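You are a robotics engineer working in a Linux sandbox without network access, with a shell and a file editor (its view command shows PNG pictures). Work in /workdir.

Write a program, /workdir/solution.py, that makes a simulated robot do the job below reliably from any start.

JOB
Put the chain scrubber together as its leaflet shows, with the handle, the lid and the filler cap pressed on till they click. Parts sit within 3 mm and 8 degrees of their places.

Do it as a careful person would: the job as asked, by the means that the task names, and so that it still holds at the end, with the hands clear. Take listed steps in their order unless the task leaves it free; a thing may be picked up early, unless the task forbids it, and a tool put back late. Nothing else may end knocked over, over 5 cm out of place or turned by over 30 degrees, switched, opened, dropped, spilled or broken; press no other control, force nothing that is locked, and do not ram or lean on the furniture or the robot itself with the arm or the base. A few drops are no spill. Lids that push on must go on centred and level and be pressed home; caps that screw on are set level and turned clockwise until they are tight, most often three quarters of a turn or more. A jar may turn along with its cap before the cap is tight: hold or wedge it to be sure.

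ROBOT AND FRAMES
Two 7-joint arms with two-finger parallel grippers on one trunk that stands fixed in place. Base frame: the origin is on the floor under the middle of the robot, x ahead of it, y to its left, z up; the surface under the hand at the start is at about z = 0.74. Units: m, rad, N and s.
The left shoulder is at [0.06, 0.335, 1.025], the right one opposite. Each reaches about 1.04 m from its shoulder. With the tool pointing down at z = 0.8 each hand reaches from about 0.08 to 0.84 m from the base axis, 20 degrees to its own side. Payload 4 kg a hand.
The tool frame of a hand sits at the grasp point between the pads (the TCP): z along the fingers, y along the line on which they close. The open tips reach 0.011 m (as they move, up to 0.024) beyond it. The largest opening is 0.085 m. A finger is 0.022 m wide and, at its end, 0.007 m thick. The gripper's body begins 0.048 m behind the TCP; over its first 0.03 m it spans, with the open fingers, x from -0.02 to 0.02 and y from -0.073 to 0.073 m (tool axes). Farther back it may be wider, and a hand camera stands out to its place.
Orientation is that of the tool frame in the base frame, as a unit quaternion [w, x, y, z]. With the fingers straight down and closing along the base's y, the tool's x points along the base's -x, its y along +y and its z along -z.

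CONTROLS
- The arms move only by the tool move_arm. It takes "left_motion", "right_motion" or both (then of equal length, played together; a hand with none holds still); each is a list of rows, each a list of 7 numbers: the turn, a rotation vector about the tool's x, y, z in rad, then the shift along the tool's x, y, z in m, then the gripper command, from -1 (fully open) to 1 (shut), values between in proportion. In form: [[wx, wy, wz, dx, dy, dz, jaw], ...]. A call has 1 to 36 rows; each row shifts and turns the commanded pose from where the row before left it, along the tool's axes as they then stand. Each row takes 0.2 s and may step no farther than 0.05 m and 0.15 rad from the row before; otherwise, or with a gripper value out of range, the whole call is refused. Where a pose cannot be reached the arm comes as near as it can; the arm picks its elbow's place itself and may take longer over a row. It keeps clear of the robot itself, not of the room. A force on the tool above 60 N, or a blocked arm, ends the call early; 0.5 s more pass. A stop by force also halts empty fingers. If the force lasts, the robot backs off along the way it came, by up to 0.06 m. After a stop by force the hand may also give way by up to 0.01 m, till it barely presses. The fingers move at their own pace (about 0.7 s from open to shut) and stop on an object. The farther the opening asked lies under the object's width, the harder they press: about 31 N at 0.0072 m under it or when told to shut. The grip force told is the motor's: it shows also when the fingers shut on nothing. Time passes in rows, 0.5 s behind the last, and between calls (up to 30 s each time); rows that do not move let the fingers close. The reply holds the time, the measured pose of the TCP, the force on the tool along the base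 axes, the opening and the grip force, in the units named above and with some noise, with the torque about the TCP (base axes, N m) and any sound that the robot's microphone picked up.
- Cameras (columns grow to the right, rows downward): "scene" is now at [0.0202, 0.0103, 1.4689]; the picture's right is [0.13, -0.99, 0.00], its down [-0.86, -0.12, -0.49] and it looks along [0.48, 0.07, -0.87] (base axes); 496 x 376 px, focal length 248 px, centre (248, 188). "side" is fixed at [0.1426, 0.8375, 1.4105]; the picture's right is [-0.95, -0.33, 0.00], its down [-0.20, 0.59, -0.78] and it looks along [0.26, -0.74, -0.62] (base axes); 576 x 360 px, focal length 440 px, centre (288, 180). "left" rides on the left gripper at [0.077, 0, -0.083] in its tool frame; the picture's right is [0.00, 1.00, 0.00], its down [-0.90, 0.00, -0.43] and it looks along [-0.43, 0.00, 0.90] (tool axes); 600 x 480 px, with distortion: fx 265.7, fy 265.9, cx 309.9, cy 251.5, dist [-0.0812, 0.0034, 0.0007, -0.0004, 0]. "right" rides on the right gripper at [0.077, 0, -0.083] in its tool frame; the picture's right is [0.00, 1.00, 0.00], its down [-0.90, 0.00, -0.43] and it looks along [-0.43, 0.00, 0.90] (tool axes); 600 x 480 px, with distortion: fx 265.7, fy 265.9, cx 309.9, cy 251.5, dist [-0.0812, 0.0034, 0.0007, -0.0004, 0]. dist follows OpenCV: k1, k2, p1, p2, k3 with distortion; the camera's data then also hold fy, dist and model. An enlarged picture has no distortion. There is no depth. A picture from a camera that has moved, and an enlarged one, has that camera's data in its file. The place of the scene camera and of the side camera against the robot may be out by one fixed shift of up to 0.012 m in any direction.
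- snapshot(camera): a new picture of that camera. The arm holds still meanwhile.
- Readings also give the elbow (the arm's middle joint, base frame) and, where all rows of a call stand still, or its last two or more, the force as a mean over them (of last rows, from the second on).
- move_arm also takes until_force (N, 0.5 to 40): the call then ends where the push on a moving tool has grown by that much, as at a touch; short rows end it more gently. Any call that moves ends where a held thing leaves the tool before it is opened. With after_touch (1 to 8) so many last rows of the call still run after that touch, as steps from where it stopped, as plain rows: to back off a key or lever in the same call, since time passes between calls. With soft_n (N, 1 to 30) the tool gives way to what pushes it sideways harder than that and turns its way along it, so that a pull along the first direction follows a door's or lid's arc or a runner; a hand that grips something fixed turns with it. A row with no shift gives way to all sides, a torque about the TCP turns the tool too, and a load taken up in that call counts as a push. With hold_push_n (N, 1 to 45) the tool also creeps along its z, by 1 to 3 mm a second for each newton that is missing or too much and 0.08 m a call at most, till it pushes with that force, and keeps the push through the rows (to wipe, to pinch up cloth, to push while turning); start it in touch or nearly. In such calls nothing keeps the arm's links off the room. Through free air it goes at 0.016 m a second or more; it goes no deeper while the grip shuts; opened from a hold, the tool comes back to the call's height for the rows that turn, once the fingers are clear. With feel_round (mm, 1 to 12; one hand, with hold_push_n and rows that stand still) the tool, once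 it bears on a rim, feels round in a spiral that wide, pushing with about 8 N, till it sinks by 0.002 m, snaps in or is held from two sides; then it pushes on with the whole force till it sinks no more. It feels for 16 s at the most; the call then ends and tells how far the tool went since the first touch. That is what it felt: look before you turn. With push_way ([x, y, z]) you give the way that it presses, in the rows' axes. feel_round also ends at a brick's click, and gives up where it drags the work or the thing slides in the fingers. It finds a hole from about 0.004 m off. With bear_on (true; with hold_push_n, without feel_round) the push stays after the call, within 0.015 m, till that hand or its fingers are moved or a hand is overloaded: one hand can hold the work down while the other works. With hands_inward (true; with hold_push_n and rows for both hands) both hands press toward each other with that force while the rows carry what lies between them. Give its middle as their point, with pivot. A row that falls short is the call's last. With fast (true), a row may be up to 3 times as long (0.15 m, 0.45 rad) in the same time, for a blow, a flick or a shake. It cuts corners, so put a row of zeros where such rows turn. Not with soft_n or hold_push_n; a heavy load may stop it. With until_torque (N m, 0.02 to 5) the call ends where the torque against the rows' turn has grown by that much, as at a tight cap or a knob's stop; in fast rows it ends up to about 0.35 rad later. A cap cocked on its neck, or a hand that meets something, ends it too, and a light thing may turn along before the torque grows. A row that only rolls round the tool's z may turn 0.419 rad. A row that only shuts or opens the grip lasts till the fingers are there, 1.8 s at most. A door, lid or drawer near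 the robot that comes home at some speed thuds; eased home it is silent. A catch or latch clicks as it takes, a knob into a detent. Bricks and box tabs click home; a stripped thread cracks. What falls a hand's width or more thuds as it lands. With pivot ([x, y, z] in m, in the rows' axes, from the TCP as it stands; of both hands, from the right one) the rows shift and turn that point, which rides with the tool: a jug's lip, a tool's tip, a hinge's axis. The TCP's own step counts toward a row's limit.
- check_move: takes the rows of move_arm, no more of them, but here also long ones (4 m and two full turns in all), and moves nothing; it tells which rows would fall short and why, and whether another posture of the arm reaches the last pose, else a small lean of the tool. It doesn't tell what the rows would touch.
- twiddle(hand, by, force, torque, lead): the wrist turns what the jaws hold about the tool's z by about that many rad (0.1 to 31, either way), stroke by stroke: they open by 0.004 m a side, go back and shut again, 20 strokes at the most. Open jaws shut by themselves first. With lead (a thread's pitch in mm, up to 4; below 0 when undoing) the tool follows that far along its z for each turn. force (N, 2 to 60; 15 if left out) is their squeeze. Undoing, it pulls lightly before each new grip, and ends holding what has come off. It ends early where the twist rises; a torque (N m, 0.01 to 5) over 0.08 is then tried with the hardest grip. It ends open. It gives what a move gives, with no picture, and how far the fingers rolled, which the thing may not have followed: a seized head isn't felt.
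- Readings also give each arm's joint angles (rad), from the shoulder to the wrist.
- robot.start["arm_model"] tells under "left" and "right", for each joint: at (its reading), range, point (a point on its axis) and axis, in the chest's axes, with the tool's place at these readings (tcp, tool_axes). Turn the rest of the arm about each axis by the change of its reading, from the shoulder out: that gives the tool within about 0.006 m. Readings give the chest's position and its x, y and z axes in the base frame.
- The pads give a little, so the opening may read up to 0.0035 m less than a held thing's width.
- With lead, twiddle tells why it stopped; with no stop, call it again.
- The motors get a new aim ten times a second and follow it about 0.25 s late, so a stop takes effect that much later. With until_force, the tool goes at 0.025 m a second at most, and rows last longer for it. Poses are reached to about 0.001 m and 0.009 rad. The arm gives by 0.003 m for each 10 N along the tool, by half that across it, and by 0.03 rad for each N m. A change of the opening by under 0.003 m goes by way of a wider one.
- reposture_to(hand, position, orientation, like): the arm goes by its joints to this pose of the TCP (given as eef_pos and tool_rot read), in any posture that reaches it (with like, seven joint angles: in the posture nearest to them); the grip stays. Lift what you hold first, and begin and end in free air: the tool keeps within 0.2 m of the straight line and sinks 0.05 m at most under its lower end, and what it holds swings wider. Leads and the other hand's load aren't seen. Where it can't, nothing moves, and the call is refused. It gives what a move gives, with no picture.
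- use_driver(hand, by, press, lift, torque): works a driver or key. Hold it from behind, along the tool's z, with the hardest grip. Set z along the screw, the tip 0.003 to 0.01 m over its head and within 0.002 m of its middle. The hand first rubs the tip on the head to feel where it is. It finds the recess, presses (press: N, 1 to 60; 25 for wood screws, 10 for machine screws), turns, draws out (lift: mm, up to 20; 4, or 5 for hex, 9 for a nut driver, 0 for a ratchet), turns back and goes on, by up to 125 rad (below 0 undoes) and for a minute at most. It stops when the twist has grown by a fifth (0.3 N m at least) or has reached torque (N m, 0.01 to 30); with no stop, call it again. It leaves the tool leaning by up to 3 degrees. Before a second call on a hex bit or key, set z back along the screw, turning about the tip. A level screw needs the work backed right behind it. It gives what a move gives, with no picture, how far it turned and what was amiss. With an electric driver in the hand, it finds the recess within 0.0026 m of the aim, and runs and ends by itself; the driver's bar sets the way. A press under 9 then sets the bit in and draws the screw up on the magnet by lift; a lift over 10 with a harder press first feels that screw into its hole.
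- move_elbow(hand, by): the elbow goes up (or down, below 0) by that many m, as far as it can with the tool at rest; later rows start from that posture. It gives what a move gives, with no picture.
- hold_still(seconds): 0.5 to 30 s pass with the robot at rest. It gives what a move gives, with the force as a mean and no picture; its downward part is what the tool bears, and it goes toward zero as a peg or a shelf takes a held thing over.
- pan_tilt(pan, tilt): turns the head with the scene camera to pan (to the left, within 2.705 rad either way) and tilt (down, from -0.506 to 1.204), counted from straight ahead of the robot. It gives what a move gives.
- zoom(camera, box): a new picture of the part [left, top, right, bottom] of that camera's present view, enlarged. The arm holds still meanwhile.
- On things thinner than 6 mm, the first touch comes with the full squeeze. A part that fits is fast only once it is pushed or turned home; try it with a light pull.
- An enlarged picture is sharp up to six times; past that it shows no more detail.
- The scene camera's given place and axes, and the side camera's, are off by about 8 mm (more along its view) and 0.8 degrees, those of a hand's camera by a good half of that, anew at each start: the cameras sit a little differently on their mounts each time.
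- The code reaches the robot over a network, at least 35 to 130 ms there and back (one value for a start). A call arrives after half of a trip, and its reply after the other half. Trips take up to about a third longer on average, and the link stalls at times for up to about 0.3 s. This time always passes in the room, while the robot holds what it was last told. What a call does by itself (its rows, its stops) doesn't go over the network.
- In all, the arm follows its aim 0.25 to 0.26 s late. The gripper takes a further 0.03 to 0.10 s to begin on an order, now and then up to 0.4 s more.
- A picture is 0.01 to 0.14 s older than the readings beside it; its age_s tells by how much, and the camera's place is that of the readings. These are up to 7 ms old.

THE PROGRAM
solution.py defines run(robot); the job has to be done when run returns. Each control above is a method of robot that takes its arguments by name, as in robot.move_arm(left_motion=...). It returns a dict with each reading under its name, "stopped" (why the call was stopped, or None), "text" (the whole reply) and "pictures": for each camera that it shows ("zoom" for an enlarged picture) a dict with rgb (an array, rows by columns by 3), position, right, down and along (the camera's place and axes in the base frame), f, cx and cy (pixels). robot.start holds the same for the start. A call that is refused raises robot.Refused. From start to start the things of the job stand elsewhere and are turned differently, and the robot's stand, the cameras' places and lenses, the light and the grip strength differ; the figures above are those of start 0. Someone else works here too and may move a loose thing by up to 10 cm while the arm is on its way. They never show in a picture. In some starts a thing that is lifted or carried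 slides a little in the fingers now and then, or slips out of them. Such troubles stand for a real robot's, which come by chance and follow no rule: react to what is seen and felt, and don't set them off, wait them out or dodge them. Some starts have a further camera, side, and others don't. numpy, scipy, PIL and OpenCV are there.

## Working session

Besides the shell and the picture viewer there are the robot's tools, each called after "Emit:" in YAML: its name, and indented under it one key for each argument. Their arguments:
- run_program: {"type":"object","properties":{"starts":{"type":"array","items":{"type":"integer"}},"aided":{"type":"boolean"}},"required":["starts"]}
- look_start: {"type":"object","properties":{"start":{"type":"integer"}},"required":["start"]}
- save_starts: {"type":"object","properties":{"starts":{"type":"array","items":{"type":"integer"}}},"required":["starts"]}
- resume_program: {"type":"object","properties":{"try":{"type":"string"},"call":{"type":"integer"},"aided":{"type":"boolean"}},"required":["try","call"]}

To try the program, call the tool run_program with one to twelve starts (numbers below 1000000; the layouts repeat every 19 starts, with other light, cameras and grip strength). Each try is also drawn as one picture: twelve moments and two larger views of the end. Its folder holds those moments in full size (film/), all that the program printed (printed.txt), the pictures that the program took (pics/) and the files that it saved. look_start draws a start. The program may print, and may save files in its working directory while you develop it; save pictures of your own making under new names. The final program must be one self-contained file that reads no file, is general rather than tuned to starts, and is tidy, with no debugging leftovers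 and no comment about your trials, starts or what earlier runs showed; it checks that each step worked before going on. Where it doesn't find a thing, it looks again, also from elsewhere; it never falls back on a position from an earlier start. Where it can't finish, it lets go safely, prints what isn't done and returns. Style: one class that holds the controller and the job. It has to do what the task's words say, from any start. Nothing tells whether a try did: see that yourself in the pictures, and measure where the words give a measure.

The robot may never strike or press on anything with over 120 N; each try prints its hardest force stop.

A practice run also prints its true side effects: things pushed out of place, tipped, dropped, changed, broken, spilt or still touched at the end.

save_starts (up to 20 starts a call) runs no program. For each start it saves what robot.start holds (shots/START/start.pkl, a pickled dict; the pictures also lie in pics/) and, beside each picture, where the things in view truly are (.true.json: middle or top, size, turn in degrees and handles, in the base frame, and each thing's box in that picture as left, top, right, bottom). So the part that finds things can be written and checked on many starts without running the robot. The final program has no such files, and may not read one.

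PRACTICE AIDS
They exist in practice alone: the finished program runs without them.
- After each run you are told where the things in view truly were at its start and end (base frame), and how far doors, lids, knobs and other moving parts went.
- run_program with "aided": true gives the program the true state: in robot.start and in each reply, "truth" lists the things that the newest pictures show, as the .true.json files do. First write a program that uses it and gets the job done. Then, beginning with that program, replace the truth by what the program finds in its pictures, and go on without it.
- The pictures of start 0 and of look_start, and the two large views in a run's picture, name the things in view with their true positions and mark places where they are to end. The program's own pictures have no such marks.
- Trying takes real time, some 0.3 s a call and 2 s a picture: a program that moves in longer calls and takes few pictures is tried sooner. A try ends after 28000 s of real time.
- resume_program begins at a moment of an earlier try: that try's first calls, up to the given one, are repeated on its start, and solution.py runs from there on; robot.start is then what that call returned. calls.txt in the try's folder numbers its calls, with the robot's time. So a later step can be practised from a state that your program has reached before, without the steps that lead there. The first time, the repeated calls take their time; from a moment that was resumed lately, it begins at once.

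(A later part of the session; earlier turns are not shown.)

```bash
cd /workdir && cat mk.sh && cat src/a_geom.py
```

```text
cd /workdir; cat src/[a-d]*.py src/z_dev.py $1 > solution.py && python3 -c "import solution"
"""Assembles the chain scrubber in the order of its leaflet.

Parts are found by colour with the head camera and then measured by fitting their outlines to
enlarged pictures of the hand cameras, whose mounts are first calibrated on the scrubber's body.
Poses are 4x4 matrices in metres; the parts' dimensions are written in millimetres.
"""
import functools
import itertools
from types import SimpleNamespace

import cv2
import numpy as np
from scipy.optimize import least_squares
from scipy.spatial import ConvexHull
from scipy.spatial.transform import Rotation

MM = 1e-3
TABLE_Z = 0.74
FULL_GAP = 0.085
HANDS = ("left", "right")
SIDE = {"left": 1, "right": -1}


# ---------------------------------------------------------------- poses

def pose(position=(0, 0, 0), turn=(0, 0, 0)):
    T = np.eye(4)
    T[:3, :3] = Rotation.from_rotvec(turn).as_matrix()
    T[:3, 3] = position
    return T


def at(x=0.0, y=0.0, z=0.0, yaw=0.0):
    """A level pose from millimetres and a heading in radians."""
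    return pose(np.array([x, y, z]) * MM, (0, 0, yaw))


def inv(T):
    return np.linalg.inv(T)


def apply(T, points):
    return np.asarray(points) @ T[:3, :3].T + T[:3, 3]


def shifted(T, by):
    return pose(by) @ T


def raised(T, by):
    return shifted(T, (0, 0, by))


def turn_of(T):
    return Rotation.from_matrix(T[:3, :3]).as_rotvec()


def heading(T):
    return np.arctan2(-T[0, 1], T[1, 1])


def wrap(angle):
    return (angle + np.pi) % (2 * np.pi) - np.pi


def norm(vector):
    return float(np.linalg.norm(vector))


def distance(T, other):
    return norm(T[:3, 3] - other[:3, 3])


def line(start, end, spin=0.0, stride=0.04):
    """Poses, one for each row, along the straight line between two poses; spin is the turn about the vertical."""
    rest, shift = turn_of(inv(at(yaw=spin) @ start) @ end), end[:3, 3] - start[:3, 3]
    count = int(np.ceil(max(norm(shift) / stride, (abs(spin) + norm(rest)) / 0.14) - 1e-6))
    poses = [at(yaw=spin * k / count) @ start @ pose(turn=rest * k / count) for k in range(1, count + 1)]
    for k, T in enumerate(poses, 1):
        T[:3, 3] = start[:3, 3] + shift * k / count
    return poses


def like_turns(period):
    """The turns about its own z that leave a thing looking the same; a round thing has the period 0."""
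    return np.arange(0, 2 * np.pi - 0.01, period or np.pi / 6)


def nearest_alike(T, other, period):
    """Of the poses that look like T, the one that is turned most like the other."""
    turn = heading(inv(T) @ other)
    return T @ at(yaw=period * round(turn / period) if period else turn)


FINGERS_DOWN = np.diag([-1.0, 1.0, -1.0, 1.0])


def tool_down(position, yaw):
    return pose(position, (0, 0, yaw)) @ FINGERS_DOWN


# ---------------------------------------------------------------- shapes: lists of convex pieces

def box(xs, ys, zs, rounding=0.5):
    """The corners of a box with rounded edges."""
    low, high = np.array([xs, ys, zs], float).T
    ways = np.array([w for w in itertools.product((0, 1, 2), repeat=3) if max(w) == 2], float)
    ways /= np.linalg.norm(ways, axis=1, keepdims=True)
    corner = (high - low) / 2 - rounding + rounding * ways
    signs = np.array(list(itertools.product((-1, 1), repeat=3)))
    return ((low + high) / 2 + (signs[:, None] * corner).reshape(-1, 3)) * MM


def lathe(axis, *profile):
    """The corners of a turned piece about the y or z axis, from (position, radius) pairs."""
    a = np.linspace(0, 2 * np.pi, 32, endpoint=False)
    rings = np.vstack([np.c_[r * np.cos(a), r * np.sin(a), np.full(len(a), h)] for h, r in profile])
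    return (rings if axis == "z" else rings[:, [0, 2, 1]]) * MM


# Weights on red, green and blue that are high on a piece and lower around it.
BLUE, YELLOW, RED = (-1, 0, 1), (0.5, 0.5, -1), (1, -1, 0)
DARK, WHITE, ANY = (-0.45, -0.35, -0.2), (0, 0.3, 0.7), (0, 0, 0)


def kind(pieces, tone, levels, tint, rests=(np.eye(4),), period=np.pi, marks=None):
    """How a thing looks.

    pieces are (corners, colour key) pairs, and marks those of them that are traced in pictures. Its blob
    is sought where tone exceeds one of the levels; tint bounds its blueness and redness against the table.
    rests are the ways it can lie on the table, and period the turn after which it looks the same.
    """
    marks = marks or pieces
    return SimpleNamespace(solid=[p for p, _ in pieces], shape=[p for p, _ in marks],
                           keys=np.array([k for _, k in marks], float), tone=np.array(tone, np.float32),
                           levels=levels, tint=np.array(tint), rests=rests, period=period)


AXLE = lathe("y", (-19.5, 2.2), (-18.9, 2.8), (18.9, 2.8), (19.5, 2.2))
BODY = [(box((-75, 75), (-23, 23), (0, 41.5)), BLUE), (box((-75, 75), (7.3, 23), (0, 52)), BLUE),
        (box((-75, 75), (-23, -7.3), (0, 52)), BLUE), (box((-15.6, 15.6), (20, 41.1), (0, 15)), BLUE),
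        (box((-13.4, 13.4), (-36, -20), (0, 34)), BLUE)]
KINDS = {
    "body": kind(BODY, BLUE, (0.3, 0.5), ((0.5, 2), (-0.9, -0.15)), period=2 * np.pi),
    "closed body": kind(BODY + [(box((-78.5, 78.5), (-26.5, 26.5), (46, 69)), BLUE)],
                        BLUE, (0.2, 0.3), ((0.3, 1.2), (-0.6, -0.1)), period=2 * np.pi),
    "lid": kind([(box((-78.5, 78.5), (-26.5, 26.5), (0, 23)), BLUE)],
                BLUE, (0.2, 0.3), ((0.27, 0.58), (-0.3, -0.08))),
    "tray": kind([(box((-50, 50), (-40, 40), (0, 28), 5), RED)], RED, (0.3,), ((-1.5, -0.1), (0.35, 2))),
    "stand": kind([(box((-77, 77), (-24, 24), (0, 4)), RED)], RED, (0.1, 0.15), ((-0.6, -0.1), (0.1, 0.35))),
    "pad": kind([(box((-10.5, 10.5), (-18.5, 18.5), (0, 28), 2), YELLOW)],
                (-0.5, 1.5, -1), (0.18, 0.3), ((-1.5, -0.35), (-0.05, 0.2))),
    "wheel": kind([(lathe("y", (-7, 16.8), (7, 16.8)), RED), (lathe("y", (-14.7, 5), (14.7, 5)), DARK),
                   (AXLE, DARK)],
                  RED, (0.2, 0.28, 0.35), ((-1.4, -0.5), (0.33, 0.8)), rests=(at(z=25),)),
    "roller": kind([(lathe("y", (-14.7, 6), (-13, 8), (-5.8, 8), (-4.8, 6.5)), WHITE),
                    (lathe("y", (14.7, 6), (13, 8), (5.8, 8), (4.8, 6.5)), WHITE),
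                    (lathe("y", (-6, 6.5), (6, 6.5)), WHITE), (AXLE, DARK)],
                   (-1.5, 0, 2.5), (-0.3, 0.0, 0.2, 0.35), ((0.03, 0.35), (-0.15, 0.03)), rests=(at(z=25),)),
    "handle": kind([(box((-10, 10), (-48, 48), (24.5, 40.5), 3.5), DARK), (box((-10, 10), (-48, -34), (0, 30), 3), DARK),
                    (box((-10, 10), (44, 49), (0, 24.5), 1), DARK)],
                   DARK, (0.25, 0.4, 0.55, 0.7), ((0.08, 0.38), (-0.15, 0.0)), period=2 * np.pi),
    "magnet": kind([(box((-12, 12), (-5, 5), (0, 22), 1), (-1.6, -0.4, 1.2))],
                   (-1.3, -0.3, 0.9), (0.15, 0.25, 0.35, 0.5), ((0.04, 0.33), (-0.14, 0.01))),
    "cap": kind([(lathe("z", (6, 8.7), (16.2, 8.7), (17, 7.9)), RED), (lathe("z", (0, 4.6), (1.5, 5.7), (6, 5.7)), RED)],
                RED, (0.2, 0.4), ((-0.8, -0.1), (0.3, 1)), period=0),
    "brush": kind([(lathe("z", (0, 9), (20, 9)), ANY)], DARK, (0.15, 0.4, 0.65), ((0, 0.4), (-0.16, 0.02)), period=0,
                  marks=[(lathe("z", (19.7, 4.8), (20, 4.8)), DARK)]),
}
LEAFLET = np.array([(x, y, z) for x, z in ((0, 0), (150, 265), (193, 265), (193, 0)) for y in (-210, 210)]) * MM


# ---------------------------------------------------------------- the gripper and the assembly

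def tip_reach(gap):
    """How far the fingertips reach beyond the TCP."""
    return np.interp(gap / MM, (10, 21, 32, 42, 64, 85), (24.3, 24.1, 23.3, 22.4, 18, 10.6)) * MM


def finger_shape(gap):
    inner, tip = gap / MM / 2, tip_reach(gap) / MM
    finger = [box((-11, 11), (inner, inner + 7.5), (tip - 38, tip)),
              box((-14, 14), (inner + 2, inner + 22), (tip - 55, tip - 30)),
              box((-20, 20), (inner + 2, inner + 36), (-50, tip - 45))]
    return finger + [piece * (1, -1, 1) for piece in finger]


HAND_SHAPE = [box((-20, 20), (-73, 73), (-100, -48)), box((-42, 42), (-42, 42), (-300, -78)),
              box((40, 100), (-22, 22), (-128, -72)), box((0, 76), (-50, 50), (-182, -148))]


def surface_points(pieces):
    """Points spread over the bounding boxes of the pieces."""
    grid = np.array([w for w in itertools.product(np.linspace(0, 1, 5), repeat=3) if min(w) == 0 or max(w) == 1])
    return np.vstack([piece.min(0) + grid * np.ptp(piece, axis=0) for piece in pieces])


@functools.cache
def gripper_points(gap):
    return surface_points(finger_shape(gap) + HAND_SHAPE)


def placed(T, pieces):
    return [apply(T, piece) for piece in pieces]


def clearance(points, obstacles):
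    """The least distance of the points from convex obstacles, which are given by their faces' planes."""
    return min((points @ planes[:, :3].T + planes[:, 3]).max(1).min() for planes in obstacles)


def from_shoulder(hand, T):
    """The level distance and the bearing of a pose from the hand's shoulder."""
    x, y = T[0, 3] - 0.06, T[1, 3] - 0.335 * SIDE[hand]
    return np.hypot(x, y), np.arctan2(y, x)


def wrist_angle(hand, T):
    """About where the arm's last joint stands at a tool pose."""
    return wrap(np.pi + SIDE[hand] * (from_shoulder(hand, T)[1] - heading(T)))


def awkwardness(hand, T, points, obstacles):
    """A cost of a tool pose that grows near obstacles and towards the ends of the arm's ranges."""
    reach = from_shoulder(hand, T)[0]
    cramped = max(0.02 - clearance(apply(T, points), obstacles), 0) / 0.005
    twisted = max(abs(wrist_angle(hand, T)) - 2.2, 0) / 0.25
    stretched = max(reach - 0.55, 0.25 - reach, 0) / 0.06
    return cramped ** 2 + twisted ** 2 + stretched ** 2


def handling(width, tips, yaw, entry, drop=0.0, offset=0.0, click=False):
    """How a part is handled, in millimetres.

    It is gripped across width with the fingertips at the height tips, offset along its y, the hand turned by yaw.
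    It meets its guides at the height entry over its seat, and is let go at the height drop.
    """
    reach = tip_reach(width * MM) / MM
    return SimpleNamespace(width=width * MM, tool=at(0, offset, tips + reach, yaw) @ FINGERS_DOWN,
                           entry=entry * MM, drop=drop * MM, click=click)


HANDLING = {
    "pad": handling(21, 19, np.pi / 2, entry=30, drop=12.5),
    "brush": handling(18, 10, 0, entry=26, drop=17.5),
    "wheel": handling(14, 6.5, 0, entry=24, drop=14),
    "roller": handling(16, -2.5, np.pi / 2, entry=18, drop=18),
    "magnet": handling(24, 13, np.pi / 2, entry=11, offset=6),
    "handle": handling(20, 26, np.pi / 2, entry=22, offset=36, click=True),
    "lid": handling(53, 8, 0, entry=6, click=True),
    "cap": handling(18, 7.5, 0, entry=6, click=True),
}

# What hides a part inside the body from above: all that lies round the opening.
ROUND_OPENING = [box((-300, 300), ys, (50, 52)) for ys in ((-300, -20.5), (20.5, 300))]
ROUND_OPENING += [box(xs, (-300, 300), (50, 52)) for xs in ((-300, -72.5), (72.5, 300))]

# The leaflet's steps, with each part's seat in the frame of the body.
STEPS = [("pad", at(-61, 0, 22)), ("brush", at(-35, 10, 26)), ("brush", at(-35, -10, 26)),
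         ("wheel", at(-3, 0, 31)), ("wheel", at(35, 0, 31)), ("roller", at(62, 0, 38)),
         ("magnet", at(0, 32.5, 4)), ("handle", at(0, -76.8, 12)), ("lid", at(0, 0, 46)), ("cap", at(0, 0, 63))]
```

```bash
cd /workdir && cat src/b_vision.py src/c_detect.py
```

```text
# ---------------------------------------------------------------- fitting outlines to pictures

def camera_pose(picture):
    axes = np.array([picture["right"], picture["down"], picture["along"]], float).T
    return pose(picture["position"], Rotation.from_matrix(axes).as_rotvec())


def make_view(picture, T):
    """A picture with the pose of its camera."""
    rgb = cv2.GaussianBlur(np.asarray(picture["rgb"], np.float32), (0, 0), 1.0)
    return SimpleNamespace(rgb=rgb, T=T, f=float(picture["f"]), centre=np.array([picture["cx"], picture["cy"]]) - 0.5)


def project(view, points):
    local = (np.asarray(points) - view.T[:3, 3]) @ view.T[:3, :3]
    return view.f * local[..., :2] / np.maximum(local[..., 2:], 0.01) + view.centre


def unproject(view, pixels, z):
    """Where the rays through the pixels meet the level plane at height z."""
    flat = (np.asarray(pixels, float) - view.centre) / view.f
    rays = np.concatenate([flat, np.ones_like(flat[..., :1])], -1) @ view.T[:3, :3].T
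    return view.T[:3, 3] + rays * (z - view.T[2, 3]) / np.minimum(rays[..., 2:], -1e-3)


def in_picture(view, pixels):
    return ((pixels > 4) & (pixels < np.array(view.rgb.shape[1::-1]) - 5)).all(-1)


def sample(image, pixels):
    pixels = pixels.astype(np.float32)
    return cv2.remap(image, pixels[..., 0], pixels[..., 1], cv2.INTER_LINEAR, borderMode=cv2.BORDER_REPLICATE)


def hull_of(view, points):
    """The outline of a convex piece: its corners' indices and pixels, and its sides' outward normals."""
    pixels = project(view, points)
    order = cv2.convexHull(pixels.astype(np.float32), returnPoints=False)[:, 0]
    corners = pixels[order]
    sides = np.roll(corners, -1, 0) - corners
    lengths = np.linalg.norm(sides, axis=1) + 1e-9
    normals = np.c_[sides[:, 1], -sides[:, 0]] / lengths[:, None]
    return SimpleNamespace(order=order, corners=corners, lengths=lengths, normals=normals)


def outside_by(hull, pixels):
    solid = hull.lengths > 0.05
    offsets = (hull.corners * hull.normals).sum(1)
    return (pixels @ hull.normals[solid].T - offsets[solid]).max(1, initial=-1e9)


def outline(view, shape, T, hidden_by=()):
    """Points on the visible outline of a shape in its own frame, their normals in the picture and their pieces."""
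    hulls = [hull_of(view, apply(T, piece)) for piece in shape]
    covers = [hull_of(view, piece) for piece in hidden_by]
    spacing = max(hull.lengths.sum() for hull in hulls) / 250 + 0.5
    points, normals, owners = [], [], []
    for index, (piece, hull) in enumerate(zip(shape, hulls)):
        ends = np.cumsum(hull.lengths)
        run = np.arange(spacing / 2, ends[-1], spacing)
        side = np.searchsorted(ends, run)
        share = (1 - (ends[side] - run) / hull.lengths[side])[:, None]
        found = piece[hull.order[side]] * (1 - share) + piece[np.roll(hull.order, -1)[side]] * share
        pixels = project(view, apply(T, found))
        keep = in_picture(view, pixels)
        for other in hulls:
            if other is not hull:
                keep &= outside_by(other, pixels) > -0.2
        for cover in covers:
            keep &= outside_by(cover, pixels) > 0.008 * view.f
        # An upright face seen edge-on mirrors the table, so its lower edge does not show.
        normal = hull.normals[side]
        plane = np.c_[normal, -((pixels - view.centre) * normal).sum(1) / view.f]
        edge_on = abs(plane @ view.T[2, :3]) < 0.15 * np.linalg.norm(plane, axis=1)
        keep &= ~(edge_on & ((found - piece.mean(0)) @ T[2, :3] < -8 * MM))
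        points.append(found[keep])
        normals.append(normal[keep])
        owners += [index] * keep.sum()
    return np.vstack(points), np.vstack(normals), np.array(owners, int)


def find_edges(view, pixels, normals, span, keys):
    """For each pixel, the offset along its normal of the clearest nearby edge, and the edge's strength.

    An edge is where the pixel's colour key falls off; with the key ANY, every change of colour counts.
    """
    reach = int(np.ceil(span)) + 2
    steps = np.arange(-reach, reach + 1)
    along = np.c_[-normals[:, 1], normals[:, 0]]
    line = pixels[:, None] + steps[:, None] * normals[:, None]
    colour = sum(sample(view.rgb, line + k * along[:, None]) for k in (-1.5, 0, 1.5)) / 3
    total = colour.sum(2, keepdims=True) + 30
    slope = np.gradient(colour, axis=1) * 3 / np.median(total)
    unkeyed = np.linalg.norm(slope, axis=2) / 2 + 6 * np.linalg.norm(np.gradient(colour / total, axis=1), axis=2)
    change = np.where(keys.any(1)[:, None], np.maximum(-(slope * keys[:, None]).sum(2), 0), unkeyed)
    strength = change[:, 1:-1] * (change[:, 1:-1] >= change[:, :-2]) * (change[:, 1:-1] > change[:, 2:])
    rows, best = np.arange(len(pixels)), (strength * np.exp(-0.7 * (steps[1:-1] / span) ** 2)).argmax(1)
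    before, top, after = (change[rows, best + k] for k in range(3))
    fine = np.clip((after - before) / (2 * np.maximum(2 * top - before - after, 1e-6)), -0.5, 0.5)
    return steps[best + 1] + fine, strength[rows, best]


def nudged(T, step):
    return T @ pose(step[:3], step[3:])


def fit(view, thing, guess, freedom, search, hidden_by=()):
    """Fits a thing's outline to a picture.

    freedom says how far the pose may plausibly be from the guess (three shifts and three turns, in the
    thing's frame) and search how far from the guess edges are sought, in metres. The result's quality is
    the share of the outline that lies on an edge.
    """
    freedom = np.asarray(freedom, float)
    free = np.flatnonzero(freedom)
    scale = view.f / norm(apply(guess, thing.shape[0].mean(0)) - view.T[:3, 3])
    tight = max(0.3 * MM * scale, 0.8)
    step, span = np.zeros(6), max(search * scale, 3 * tight)
    for _ in range(int(np.log(span / tight) / np.log(1.4)) + 2):
        T = nudged(guess, step)
        points, normals, owners = outline(view, thing.shape, T, hidden_by)
        if len(points) < 12:
            return SimpleNamespace(T=guess, quality=0.0, step=np.zeros(6), doubt=freedom)
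        pixels = project(view, apply(T, points))
        offsets, strength = find_edges(view, pixels, normals, span, thing.keys[owners])
        edges = pixels + offsets[:, None] * normals
        trust = np.clip(strength / 0.06, 0, 1)
        slopes = np.array([((project(view, apply(nudged(guess, step + 1e-5 * np.eye(6)[k]), points)) - pixels)
                            * normals).sum(1) / 1e-5 for k in free]).T
        change, stiffness = np.zeros(len(free)), np.diag(freedom[free] ** -2.0)
        for width in (span, span / 2, span / 3, span / 4):
            weight = trust / (1 + ((offsets - slopes @ change) / width) ** 2) ** 2 / (2 * tight) ** 2
            information = (slopes.T * weight) @ slopes + stiffness
            change = np.linalg.solve(information, slopes.T @ (weight * offsets) - stiffness @ step[free])
        step[free] += change
        span = max(span / 1.4, 2.5 * tight)
    good = (abs(offsets - slopes @ change) < 1.5 * tight) & (strength > 0.03)
    doubt = np.zeros(6)
    doubt[free] = np.sqrt(np.diag(np.linalg.inv(information)))
    return SimpleNamespace(T=nudged(guess, step), quality=good.mean(), step=step, doubt=doubt,
                           points=points[good], normals=normals[good], edges=edges[good])


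def solve_mount(sightings, mount, body, body_doubt):
    """The camera's pose on its carrier and the body's on the table that best explain (view, fit) pairs."""
    def unpack(x):
        return nudged(mount, x[:6] * (0.01, 0.01, 0.01, 0.015, 0.015, 0.015)), nudged(body, body_doubt * np.insert(x[6:], 2, (0, 0, 0)))

    def misses(x):
        camera, T = unpack(x)
        parts = [x]
        for view, found in sightings:
            moved = SimpleNamespace(T=view.carrier @ camera, f=view.f, centre=view.centre)
            parts.append(((project(moved, apply(T, found.points)) - found.edges) * found.normals).sum(1))
        return np.concatenate(parts)

    return unpack(least_squares(misses, np.zeros(9), loss="soft_l1", f_scale=2).x)


# ---------------------------------------------------------------- finding things in pictures

def mosaic(views):
    """One large picture from enlarged pictures that were taken from the same place."""
    f = min(view.f for view in views)
    low = np.min([-view.centre * f / view.f for view in views], axis=0)
    high = np.max([(view.rgb.shape[1::-1] - view.centre) * f / view.f for view in views], axis=0)
    size = tuple(int(n) for n in high - low)
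    total = np.zeros((size[1], size[0], 4), np.float32)
    for view in views:
        ramps = [np.minimum(np.arange(n), np.arange(n)[::-1]).astype(np.float32) for n in view.rgb.shape[:2]]
        weight = np.outer(*ramps)[..., None]
        warp = np.c_[np.eye(2) * f / view.f, -low - view.centre * f / view.f]
        total += cv2.warpAffine(np.dstack([view.rgb * weight, weight]), warp, size)
    return SimpleNamespace(rgb=total[..., :3] / (total[..., 3:] + 1e-6), T=views[0].T, f=f, centre=-low)


def log_colour(rgb):
    return np.log(rgb + np.float32(8))


def table_colour(view, middle, reach):
    """The table's colour, from an area of which most is bare table."""
    spots = middle + np.array(list(itertools.product(np.linspace(-1, 1, 40), repeat=2))) * reach
    pixels = project(view, np.c_[spots, np.full(len(spots), TABLE_Z)])
    pixels = pixels[in_picture(view, pixels)]
    colours = log_colour(sample(view.rgb, pixels[None])[0])
    warmth = colours[:, 0] - colours[:, 2]
    low, high = np.percentile(warmth, (45, 80))
    return np.median(colours[(warmth >= low) & (warmth <= high)], axis=0)


def silhouette(view, pieces, size, origin=(0, 0), shrink=1):
    mask = np.zeros(size, np.uint8)
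    for piece in pieces:
        corners = cv2.convexHull(((project(view, piece) - origin) / shrink * 16).astype(np.int32))
        cv2.fillConvexPoly(mask, corners, 1, shift=4)
    return mask > 0


def resting(thing, rest):
    """The thing in one of its ways of lying, with its frame level on the table."""
    return SimpleNamespace(**{**vars(thing), "shape": [apply(rest, piece) for piece in thing.shape]})


def blobs(view, thing, colours, usable):
    """Patches of a thing's colour and of about its size, each with the place on the table that it suggests."""
    middle = np.vstack(thing.shape).mean(0)
    extent = np.sort(np.ptp(np.vstack(thing.shape), axis=0))
    likeness = colours @ thing.tone
    for level in thing.levels:
        mask = ((likeness > level) & usable).astype(np.uint8)
        grain = np.ones((2 * int(view.f / 800) + 3,) * 2, np.uint8)
        mask = cv2.morphologyEx(cv2.morphologyEx(mask, cv2.MORPH_CLOSE, grain), cv2.MORPH_OPEN, grain)
        count, labels, stats, centres = cv2.connectedComponentsWithStats(mask)
        places = unproject(view, np.nan_to_num(centres), TABLE_Z + middle[2])
        areas = stats[:, 4] * ((places - view.T[:3, 3]) @ view.T[:3, 2] / view.f) ** 2
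        for label in range(1, count):
            if max(0.4 * extent[0], 0.15 * extent[1]) * extent[2] < areas[label] < 2.2 * extent[1] * extent[2]:
                corner, size = stats[label, :2], stats[label, 2:4]
                origin, shrink = np.maximum(corner - size.max() // 2, 0), size.max() // 70 + 1
                end = corner + size + size.max() // 2
                window = np.s_[origin[1]:end[1]:shrink, origin[0]:end[0]:shrink]
                yield SimpleNamespace(mask=labels[window] == label, usable=usable[window], colours=colours[window],
                                      origin=origin, shrink=shrink, place=places[label])


def match_blob(view, thing, blob, hidden_by):
    """The pose in which a thing best explains a blob, and how well it does."""
    def drawn(T):
        pieces = [apply(T, piece) for piece in thing.shape]
        return silhouette(view, pieces, blob.mask.shape, blob.origin, blob.shrink) & blob.usable

    def overlap(T):
        mask = drawn(T)
        return (mask & blob.mask).sum() / max((mask | blob.mask).sum(), 1)

    guesses = []
    for yaw in np.arange(0, max(thing.period, 0.1) - 0.01, np.pi / 18):
        T = pose((*blob.place[:2], TABLE_Z), (0, 0, yaw))
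        covered = np.argwhere(drawn(T))
        if len(covered):
            centre = covered.mean(0)[::-1] * blob.shrink + blob.origin
            T = shifted(T, blob.place - unproject(view, centre, blob.place[2]))
        guesses.append(T)
    overlaps = np.array([overlap(T) for T in guesses])
    peaks = (overlaps >= np.roll(overlaps, 1)) & (overlaps >= np.roll(overlaps, -1))
    best = SimpleNamespace(score=0.0)
    search = 1 * MM + 0.08 * np.ptp(np.vstack(thing.shape), axis=0).max()
    for index in [k for k in np.argsort(-overlaps) if peaks[k] and overlaps[k] > max(0.4, 0.8 * overlaps.max())][:4]:
        found = fit(view, thing, guesses[index], (0.01, 0.01, 0, 0, 0, 0.3 if thing.period else 0), search, hidden_by)
        found.score = overlap(found.T) * (0.3 + 0.7 * found.quality)
        best = max(best, found, key=lambda item: item.score)
    return best


def has_bristles(view, colours, T):
    """Whether a ring of white bristles surrounds the dark hub of an upright side brush."""
    ring = sample(colours, project(view, apply(T, lathe("z", (19.5, 7))))[None])[0]
    hub = sample(colours, project(view, apply(T, lathe("z", (20, 2.5))))[None])[0]
    quarters = np.median(ring.reshape(4, -1, 3), axis=1)
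    return (quarters[:, 2].min() > np.median(hub[:, 2]) + 0.5 and np.ptp(quarters[:, 2]) < 0.5
            and (quarters[:, 2] - quarters[:, 0]).min() > 0.08)


def find(view, name, table, hidden_by=()):
    """All sightings of a kind of thing on the table, the best first."""
    colours = log_colour(view.rgb) - table
    usable = ~silhouette(view, hidden_by, view.rgb.shape[:2]) & (view.rgb.max(2) > 0)
    sightings = []
    for rest in KINDS[name].rests:
        thing = resting(KINDS[name], rest)
        for blob in blobs(view, thing, colours, usable):
            if not blob.mask.any():
                continue
            red, green, blue = np.median(blob.colours[blob.mask], axis=0)
            tint = np.array([blue - red, red - green])
            if (tint < thing.tint[:, 0]).any() or (tint > thing.tint[:, 1]).any():
                continue
            found = match_blob(view, thing, blob, hidden_by)
            if found.score > 0.35 and (name != "brush" or has_bristles(view, colours, found.T)):
                sightings.append(SimpleNamespace(name=name, T=found.T @ rest, score=found.score, tint=tint, seat=None))
    distinct = []
    for seen in sorted(sightings, key=lambda item: -item.score):
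        if all(norm(seen.T[:2, 3] - other.T[:2, 3]) > 15 * MM for other in distinct):
            distinct.append(seen)
    return distinct


def find_leaflets(view):
    """The poses of the leaning white boards, found by their borders."""
    def border(inset):
        across, up = np.linspace(-200, 200, 16), np.linspace(10, 290, 12)
        spots = [(y, h) for y in across for h in (inset, 304 - inset)]
        spots += [(y, h) for h in up for y in (inset - 210, 210 - inset)]
        return np.array([(0.5 * h, y, 0.866 * h) for y, h in spots]) * MM

    def whiteness(places, points):
        pixels = project(view, places[:, None] + points)
        return sample(white, pixels) * in_picture(view, pixels)

    white = log_colour(view.rgb) @ np.float32((-0.5, 0, 1.5))
    places = np.array(list(itertools.product(np.arange(0.35, 0.7, 0.005), np.arange(-0.3, 1.0, 0.005), [TABLE_Z])))
    yaws = np.radians(np.arange(-6, 6.1, 1.5))
    scores = np.array([np.clip((whiteness(places, apply(at(yaw=yaw), border(5)))
                                - whiteness(places, apply(at(yaw=yaw), border(-5)))) / 0.15, -1, 1).mean(1)
                       for yaw in yaws])
    boards = []
    while scores.max() > 0.35:
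        turn, place = np.unravel_index(scores.argmax(), scores.shape)
        boards.append(pose(places[place], (0, 0, yaws[turn])))
        scores[:, abs(places[:, 1] - places[place, 1]) < 0.42] = 0
    return boards
```

```bash
cd /workdir && cat src/d_job.py
```

```text
# ---------------------------------------------------------------- the controller and the job

class Assembler:
    """Moves the arms, keeps track of the things on the table and works through the leaflet.

    A step that goes wrong raises RuntimeError; the table is then surveyed anew and the step tried again.
    """

    TRAVEL_Z = TABLE_Z + 0.15
    FINGER_ROOM = 0.016

    def __init__(self, robot):
        self.robot = robot
        self.readings = dict(robot.start)
        self.lens = dict(robot.start["pictures"])
        self.aim = {hand: self.tool(hand) for hand in HANDS}
        self.opening = dict.fromkeys(HANDS, FULL_GAP)
        self.given_mount = {hand: inv(self.tool(hand)) @ camera_pose(self.lens[hand]) for hand in HANDS}
        self.mount = {**self.given_mount, "scene": np.eye(4)}
        self.parked = set()
        self.things, self.boards, self.mistaken = [], [], []
        self.body = self.held = None
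        self.clicks = 0

    # ------------------------------------------------------------ moving

    def call(self, control, **arguments):
        reply = getattr(self.robot, control)(**arguments)
        self.readings.update(reply)
        self.clicks += any(sound in str(reply.get("heard")) for sound in ("snap", "click"))
        return reply

    def tool(self, hand):
        w, x, y, z = self.readings[f"{hand}_tool_rot"]
        return pose(self.readings[f"{hand}_eef_pos"], Rotation.from_quat((x, y, z, w)).as_rotvec())

    def gap(self, hand):
        return self.readings[f"{hand}_finger_gap"]

    def follow(self, hand, poses, **options):
        """Plays poses as rows and returns why the hand was stopped, if it was."""
        jaw = float(np.clip(1 - 2 * self.opening[hand] / FULL_GAP, -1, 1))
        self.parked.discard(hand)
        for first in range(0, len(poses), 36):
            start, part = self.aim[hand], poses[first:first + 36]
            steps = [inv(before) @ after for before, after in zip([start, *part], part)]
            rows = [[*turn_of(step).tolist(), *step[:3, 3].tolist(), jaw] for step in steps]
            stopped = self.call("move_arm", **{f"{hand}_motion": rows}, **options)["stopped"]
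            self.aim[hand] = self.tool(hand) if stopped else part[-1]
            if stopped:
                return stopped
        return None

    def move(self, hand, *poses):
        """Moves through free air along the poses, and comes to rest."""
        stopped = self.follow(hand, [*poses, poses[-1], poses[-1]])
        miss = inv(poses[-1]) @ self.tool(hand)
        if stopped or norm(miss[:3, 3]) > 0.012 or norm(turn_of(miss)) > 0.06:
            raise RuntimeError(f"the {hand} hand did not arrive ({stopped or 'out of reach'})")
        self.aim[hand] = self.aim[hand] @ pose(turn=0.05 * turn_of(miss))

    def go(self, hand, target, stride=0.03):
        self.move(hand, *line(self.aim[hand], target, stride=stride))

    def creep(self, hand, target, force=4.0, stride=0.002):
        """Moves slowly in a straight line, and returns whether a touch ended the move."""
        way = target[:3, 3] - self.aim[hand][:3, 3]
        way /= norm(way) + 1e-9
        stopped = self.follow(hand, line(self.aim[hand], target, stride=stride), until_force=force)
        miss = self.tool(hand)[:3, 3] - target[:3, 3]
        # The arm scatters about its aim, so one reading corrects the aim that is kept here only in part.
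        self.aim[hand] = shifted(target, way * (way @ miss) if stopped else miss * (0.2, 0.2, 0.4))
        return bool(stopped)

    def grip(self, hand, opening):
        self.opening[hand] = opening
        self.follow(hand, [self.aim[hand]])

    def obstacles(self, but=()):
        """The face planes of the leaflets, of the wall behind them and of boxes round the things on the table."""
        corners = [apply(board, LEAFLET) for board in self.boards]
        for thing in self.things:
            if not any(thing is other for other in (*but, self.held)):
                points = np.vstack(KINDS[thing.name].solid)
                corners.append(apply(thing.T, list(itertools.product(*zip(points.min(0), points.max(0))))))
        wall = max((board[0, 3] for board in self.boards), default=1) + LEAFLET[:, 0].max()
        return [ConvexHull(points).equations for points in corners] + [np.array([[-1, 0, 0, wall]])]

    def travel(self, hand, target):
        """Goes up, across and down to a pose, at the lowest height that is clear of everything."""
        here = self.aim[hand]
        # Turn the way round that keeps the last joint within its range.
        spin = (from_shoulder(hand, target)[1] - from_shoulder(hand, here)[1]
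                - SIDE[hand] * (wrist_angle(hand, target) - self.readings[f"{hand}_joint angles"][6]))
        spin += wrap(heading(target) - heading(here) - spin)
        points, obstacles = gripper_points(round(max(self.gap(hand), self.opening[hand]), 3)), self.obstacles()
        if self.held:
            points = np.vstack([points, apply(self.held.in_hand, surface_points(KINDS[self.held.name].solid))])
        routes = []
        for rise, back in itertools.product((0, 0.07, 0.14, 0.21), (0, 0.06)):
            height = max(self.TRAVEL_Z + rise, min(here[2, 3], target[2, 3]))
            start, end = (raised(T, max(height - T[2, 3], 0)) for T in (here, target))
            first, last = (shifted(T, (-back, 0, 0)) for T in (start, end))
            across = line(first, last, spin)
            room = min((clearance(apply(T, points), obstacles) for T in across), default=1)
            routes.append((room, line(here, start) + line(start, first) + across + line(last, end) + line(end, target)))
            if room > 0.025:
                break
        self.move(hand, *max(routes, key=lambda route: route[0])[1], target)

    def park(self, hand):
        if hand not in self.parked:
            self.travel(hand, tool_down((0.22, 0.58 * SIDE[hand], TABLE_Z + 0.29), 0))
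            self.parked.add(hand)

    def make_room_for(self, hand):
        self.park("left" if hand == "right" else "right")

    def hover(self, hand, target):
        """Travels to a pose to look from, or as near it as the leaflets allow."""
        obstacles = self.obstacles(but=self.things)
        while clearance(apply(target, gripper_points(round(self.opening[hand], 3))), obstacles) < 0.025:
            target = shifted(target, (-0.01, 0, 0.005))
        self.travel(hand, target)

    # ------------------------------------------------------------ seeing

    def zoom(self, camera, T, points, margin):
        """An enlarged picture of the points from a camera that stands at the pose T."""
        lens = self.lens[camera]
        local = apply(inv(T), points)
        flat, border = np.clip(local[:, :2] / local[:, 2:], -1.3, 1.3), margin / local[:, 2].mean()
        flat *= 1 + lens.get("dist", [0])[0] * (flat ** 2).sum(1, keepdims=True)
        size = np.array(lens["rgb"].shape[1::-1])
        half = size * np.clip(((np.ptp(flat, axis=0) / 2 + border) * lens["f"] / size).max(), 1 / 12, 0.45)
        middle = np.clip((flat.min(0) + flat.max(0)) / 2 * lens["f"] + (lens["cx"], lens["cy"]), half, size - half)
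        frame = np.r_[middle - half, middle + half].round().astype(int).tolist()
        return self.call("zoom", camera=camera, box=frame)["pictures"]["zoom"]

    def look(self, hand, thing, margin):
        """A view of a thing and its surroundings from a hand's camera."""
        points = apply(thing.T, np.vstack(KINDS[thing.name].solid))
        picture = self.zoom(hand, self.tool(hand) @ self.mount[hand], points, margin)
        # The picture tells the hand's turn more finely than the readings do.
        tool = camera_pose(picture) @ inv(self.given_mount[hand])
        tool[:3, 3] = self.tool(hand)[:3, 3]
        view = make_view(picture, tool @ self.mount[hand])
        view.carrier, view.covers = tool, placed(tool, finger_shape(self.gap(hand)))
        if self.held and self.held is not thing:
            view.covers += placed(tool @ self.held.in_hand, KINDS[self.held.name].solid)
        return view

    def overview(self):
        """Parks the hands, finds the leaflets and returns a detailed view of the table from the head."""
        for hand in HANDS:
            self.park(hand)
        picture = self.call("snapshot", camera="scene")["pictures"]["scene"]
        T = camera_pose(picture) @ self.mount["scene"]
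        spots = itertools.product((0.31, 0.54), (-0.3, 0.05, 0.4), [TABLE_Z])
        view = mosaic([make_view(self.zoom("scene", T, [spot], 0.2), T) for spot in spots])
        view.carrier, view.wide = camera_pose(picture), make_view(picture, T)
        view.table = table_colour(view, (0.4, 0.1), (0.1, 0.35))
        self.find_boards(view)
        return view

    def find_boards(self, view):
        self.boards = find_leaflets(view.wide)
        view.covers = [apply(board, LEAFLET) for board in self.boards]

    def sightings(self, view, name):
        """Where a kind of thing seems to lie loose on the table, the likeliest place first."""
        def plausible(seen):
            if any(name == other.name and distance(seen.T, other.T) < 0.015 for other in self.mistaken):
                return False
            in_body = name in HANDLING and (abs((inv(self.body.T) @ seen.T)[:2, 3]) < (0.078, 0.026)).all()
            return seen.T[0, 3] > 0.19 and not in_body

        return [seen for seen in find(view, name, view.table, view.covers) if plausible(seen)]

    def take_stock(self, view):
        """Renews the list of loose things from a view of the whole table."""
        self.things = [thing for thing in self.things if thing is self.body or thing.seat is not None]
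        wanted = [name for name, _ in STEPS[len(self.things) - 1:]] + ["stand", "tray"]
        for name in dict.fromkeys(wanted):
            self.things += self.sightings(view, name)[:wanted.count(name)]

    def set_pose(self, thing, T):
        thing.T = T
        for other in self.things:
            if other.seat is not None:
                other.T = self.body.T @ other.seat

    def survey(self):
        view = self.overview()
        for seen in self.sightings(view, self.body.name)[:1]:
            if distance(seen.T, self.body.T) > 0.008:
                self.set_pose(self.body, nearest_alike(seen.T, self.body.T, np.pi))
        self.take_stock(view)

    def sight(self, hand, thing):
        """Looks for a thing around its last known place; returns the view and how far the thing has moved."""
        view = self.look(hand, thing, 0.1)
        view.covers += [apply(board, LEAFLET * (0.3, 1, 0.3)) for board in self.boards]
        view.table = table_colour(view, thing.T[:2, 3], (0.12, 0.12))
        seen = [seen for seen in self.sightings(view, thing.name) if distance(seen.T, thing.T) < 0.13]
        self.note("sight", view, thing, seen)
        if not seen:
            self.mistaken.append(SimpleNamespace(name=thing.name, T=thing.T))
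            raise RuntimeError(f"the {thing.name} is not where it was")
        best = max(seen, key=lambda item: item.score - 4 * distance(item.T, thing.T))
        moved = distance(best.T, thing.T)
        self.set_pose(thing, nearest_alike(best.T, thing.T, min(KINDS[thing.name].period, np.pi)))
        return moved

    def measure(self, hand, thing):
        """Measures a thing that is about where it is thought to be, and returns whether it was there."""
        view, model = self.look(hand, thing, 0.009), KINDS[thing.name]
        found = fit(view, model, thing.T, (0.003, 0.003, 0, 0, 0, 0.1 if model.period else 0), 0.003, view.covers)
        self.note("measure", view, thing, [found])
        if found.quality > 0.45:
            self.set_pose(thing, found.T)
        return found.quality > 0.45

    def measure_held(self, hand):
        """Measures where the held part sits in the fingers; it may have slid, above all downward."""
        thing = self.held
        thing.T = self.tool(hand) @ thing.in_hand
        view = self.look(hand, thing, 0.01)
        model = resting(KINDS[thing.name], thing.in_hand)
        fits = [fit(view, model, raised(view.carrier, -slide), (0.0003, 0.001, 0.002, 0, 0, 0), 0.0015, view.covers)
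                for slide in (0, 0.003, 0.006, 0.009)]
        found = max(fits, key=lambda item: item.quality - 10 * distance(item.T, view.carrier))
        found.T = found.T @ thing.in_hand
        self.note("held", view, thing, [found])
        if found.quality > 0.3:
            thing.in_hand = inv(view.carrier) @ found.T

    def calibrate(self, hand):
        """Finds how the camera really sits on a hand, by looking at the body from several sides."""
        model, sightings, agreement = KINDS["body"], [], 0
        way = np.sign(SIDE[hand] * self.readings[f"{hand}_joint angles"][6])
        self.make_room_for(hand)
        for turn, height, aside in ((-2, 0.19, 0), (-1, 0.115, 0), (0, 0.17, 0.05), (1, 0.115, 0), (2, 0.14, -0.05)):
            yaw = from_shoulder(hand, self.body.T)[1] + np.pi + way * turn
            self.hover(hand, tool_down((*self.body.T[:2, 3], TABLE_Z + height), yaw) @ pose((0, aside, 0)))
            if not sightings:
                self.sight(hand, self.body)
            view = self.look(hand, self.body, 0.012)
            found, flipped = (fit(view, model, self.body.T @ at(yaw=flip), (0.005, 0.005, 0.005, 0.01, 0.01, 0.02),
                                  0.006 if len(sightings) > 1 else 0.014, view.covers) for flip in (0, np.pi))
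            self.note("calib", view, self.body, [found, flipped])
            if found.quality < 0.55:
                raise RuntimeError("the body was lost from sight")
            agreement += found.quality - flipped.quality
            sightings.append((view, found))
            self.mount[hand], self.body.T = solve_mount(sightings, self.given_mount[hand], self.body.T, 0.1)
        if agreement < 0:
            self.body.T = self.body.T @ at(yaw=np.pi)

    def prepare(self):
        """Finds the body, calibrates all cameras on it and takes stock of the parts."""
        self.call("pan_tilt", pan=0.25, tilt=1.05)
        view = self.overview()
        self.things = self.sightings(view, "body")[:1]
        if not self.things:
            raise RuntimeError("the body is not to be seen")
        self.body = self.things[0]
        for hand in HANDS:
            self.calibrate(hand)
        view = self.overview()
        for seen in self.sightings(view, "body")[:1]:
            found = fit(view, KINDS["body"], nearest_alike(seen.T, self.body.T, np.pi), [0.02] * 5 + [0.05], 0.005)
            self.mount["scene"] = solve_mount([(view, found)], np.eye(4), self.body.T, 0)[0]
            view.T = view.wide.T = view.carrier @ self.mount["scene"]
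        self.find_boards(view)
        self.take_stock(view)

    # ------------------------------------------------------------ the job

    def plan(self, thing, seat):
        """Chooses the hand and its pose on the part, and of the part's like poses the one that suits them."""
        model, how = KINDS[thing.name], HANDLING[thing.name]
        points = gripper_points(round(how.width + self.FINGER_ROOM, 3))
        around_part, around_seat = self.obstacles(but=[thing]), self.obstacles(but=self.things)
        options = []
        for hand, roll in itertools.product(HANDS, like_turns(min(model.period, np.pi))):
            grasp = how.tool @ at(yaw=roll)
            put = self.body.T @ seat @ grasp
            cost = awkwardness(hand, put, points, around_seat) + 0.7 * (hand in self.parked)
            for turn in like_turns(model.period):
                T = thing.T @ at(yaw=turn)
                spin = abs(wrist_angle(hand, put) - wrist_angle(hand, T @ grasp))
                options.append((cost + awkwardness(hand, T @ grasp, points, around_part) + 0.3 * spin, hand, T, grasp))
        cost, hand, thing.T, grasp = min(options, key=lambda option: option[0])
        print("plan", thing.name, round(cost, 2), hand)
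        return hand, grasp

    def tell_ends(self, hand, thing):
        """Looks at the handle from the side, where its thin tongue can be told from its thick leg."""
        poses = [self.aim[hand] @ pose((0, aside, 0)) for aside in (-0.13, 0.13)]
        self.hover(hand, min(poses, key=lambda T: awkwardness(hand, T, gripper_points(FULL_GAP), self.obstacles())))
        view, model = self.look(hand, thing, 0.01), KINDS[thing.name]
        fits = [fit(view, model, thing.T @ at(yaw=flip), (0.002, 0.002, 0, 0, 0, 0.03), 0.002, view.covers)
                for flip in (0, np.pi)]
        self.note("ends", view, thing, fits)
        thing.T = max(fits, key=lambda found: found.quality).T

    def approach(self, thing, seat):
        """Brings a hand over a part, following the part if it has been moved."""
        ends_known = thing.name != "handle"
        for _ in range(4):
            hand, grasp = self.plan(thing, seat)
            self.make_room_for(hand)
            self.opening[hand] = FULL_GAP
            self.hover(hand, raised(thing.T @ grasp, 0.09))
            if self.sight(hand, thing) > 0.015:
                ends_known = thing.name != "handle"
            elif ends_known:
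                return hand, grasp
            else:
                self.tell_ends(hand, thing)
                ends_known = True
        raise RuntimeError(f"the {thing.name} does not stay put")

    def pick(self, hand, thing, grasp):
        how = HANDLING[thing.name]
        self.opening[hand] = how.width + self.FINGER_ROOM
        self.travel(hand, raised(thing.T @ grasp, 0.03))
        if not self.measure(hand, thing):
            raise RuntimeError(f"the {thing.name} is not under the hand")
        self.go(hand, raised(thing.T @ grasp, 0.022))
        if self.creep(hand, raised(thing.T @ grasp, 0.004), 5, 0.004) or self.creep(hand, thing.T @ grasp, 5):
            raise RuntimeError(f"the fingers met something on their way to the {thing.name}")
        self.grip(hand, how.width + 0.003)
        self.grip(hand, how.width - 0.008)
        self.trace(hand, "gripped", thing.T @ grasp)
        if abs(self.gap(hand) - how.width) > 0.003:
            raise RuntimeError(f"the {thing.name} is not in the fingers")
        miss = inv(self.tool(hand)) @ thing.T @ grasp
        self.held, thing.in_hand = thing, shifted(inv(grasp), miss[:3, 3] * (1, 0, 1))
        thing.origin = thing.T
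        self.go(hand, raised(self.aim[hand], 0.06), stride=0.015)
        self.measure_held(hand)

    def measure_body(self, hand, vantage):
        """Measures the body from a tool pose that is given in the body's frame, following it if it was moved."""
        for _ in range(3):
            self.hover(hand, self.body.T @ vantage)
            if self.measure(hand, self.body):
                return
            self.hover(hand, raised(self.aim[hand], 0.1))
            self.sight(hand, self.body)
        raise RuntimeError("the body could not be measured")

    def height_over(self, hand, seat):
        return (self.tool(hand) @ self.held.in_hand)[2, 3] - (self.body.T @ seat)[2, 3]

    def lead_in(self, hand, thing, seat):
        """Lowers the held part into its guides, measuring anew and shifting a little whenever it catches."""
        how = HANDLING[thing.name]
        over_seat = raised(seat @ inv(thing.in_hand), max(0.09 - seat[2, 3], 0.035))
        # The lid would hide the body, so that is measured from the side.
        vantages = [raised(over_seat, 0.025) @ pose((0, aside, 0)) for aside in (-0.09, 0.09)]
        vantage = over_seat if thing.name != "lid" else min(vantages, key=lambda T: (self.body.T @ T)[0, 3])
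        for nudge in ((0, 0), (0, 0), (0.8, 0), (-0.8, 0), (0, 0.8), (0, -0.8)):
            self.measure_body(hand, vantage)
            self.measure_held(hand)
            target = self.body.T @ at(*nudge) @ seat @ inv(thing.in_hand)
            self.go(hand, raised(target, how.entry + 0.02))
            heights = (how.entry + 0.01, how.entry + 0.003, how.drop or -0.003)
            any(self.creep(hand, raised(target, height)) for height in heights)
            self.trace(hand, "lowered", target)
            if self.height_over(hand, seat) < how.drop + (0.004 if how.click else 0.002):
                return
            self.go(hand, raised(target, how.entry + 0.02), stride=0.008)
        raise RuntimeError(f"the {thing.name} does not go in")

    def place(self, hand, thing, seat):
        clicks = self.clicks
        self.lead_in(hand, thing, seat)
        if HANDLING[thing.name].click:
            for force in (20, 38):
                self.creep(hand, raised(self.aim[hand], -0.025), force)
                self.trace(hand, f"pushed {self.clicks - clicks}", self.body.T @ seat @ inv(thing.in_hand))
                if self.clicks > clicks:
                    break
        self.grip(hand, self.gap(hand) + 0.006)
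        self.held = None
        self.go(hand, raised(self.aim[hand], 0.025), stride=0.01)
        if thing.name == "lid":
            self.body.name = "closed body"
        self.opening[hand] = FULL_GAP
        self.measure_body(hand, inv(self.body.T) @ raised(self.aim[hand], self.TRAVEL_Z - self.aim[hand][2, 3]))
        thing.T = self.body.T @ seat
        view = self.look(hand, thing, 0.012)
        if HANDLING[thing.name].drop:
            view.covers += placed(self.body.T, ROUND_OPENING)
        found = fit(view, KINDS[thing.name], thing.T, (0.0005, 0.001, 0.004, 0, 0, 0.05), 0.003, view.covers)
        self.note("seated", view, thing, [found])
        thing.seat = seat

    def install(self, name, seat):
        loose = [thing for thing in self.things if thing.name == name and thing.seat is None]
        if not loose:
            raise RuntimeError(f"the {name} is not to be seen")
        hand, grasp = self.approach(loose[0], seat)
        self.pick(hand, loose[0], grasp)
        self.place(hand, loose[0], seat)

    def let_go(self):
        for hand in HANDS:
            if hand not in self.parked:
                self.grip(hand, min(self.gap(hand) + 0.008, FULL_GAP))
                self.held = None
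                self.park(hand)

    def run(self):
        for hand in HANDS:
            x, _, z = self.aim[hand][:3, 3]
            self.go(hand, shifted(self.aim[hand], (min(0.4 - x, -0.01), 0, max(TABLE_Z + 0.29 - z, 0))))
        for _ in range(3):
            try:
                self.prepare()
                break
            except RuntimeError as trouble:
                print("TROUBLE", trouble)
        for name, seat in STEPS:
            for _ in range(3):
                try:
                    self.install(name, seat)
                    break
                except RuntimeError as trouble:
                    print("TROUBLE", trouble)
                    self.let_go()
                    self.survey()
            else:
                break
        self.let_go()


def run(robot):
    Assembler(robot).run()
```

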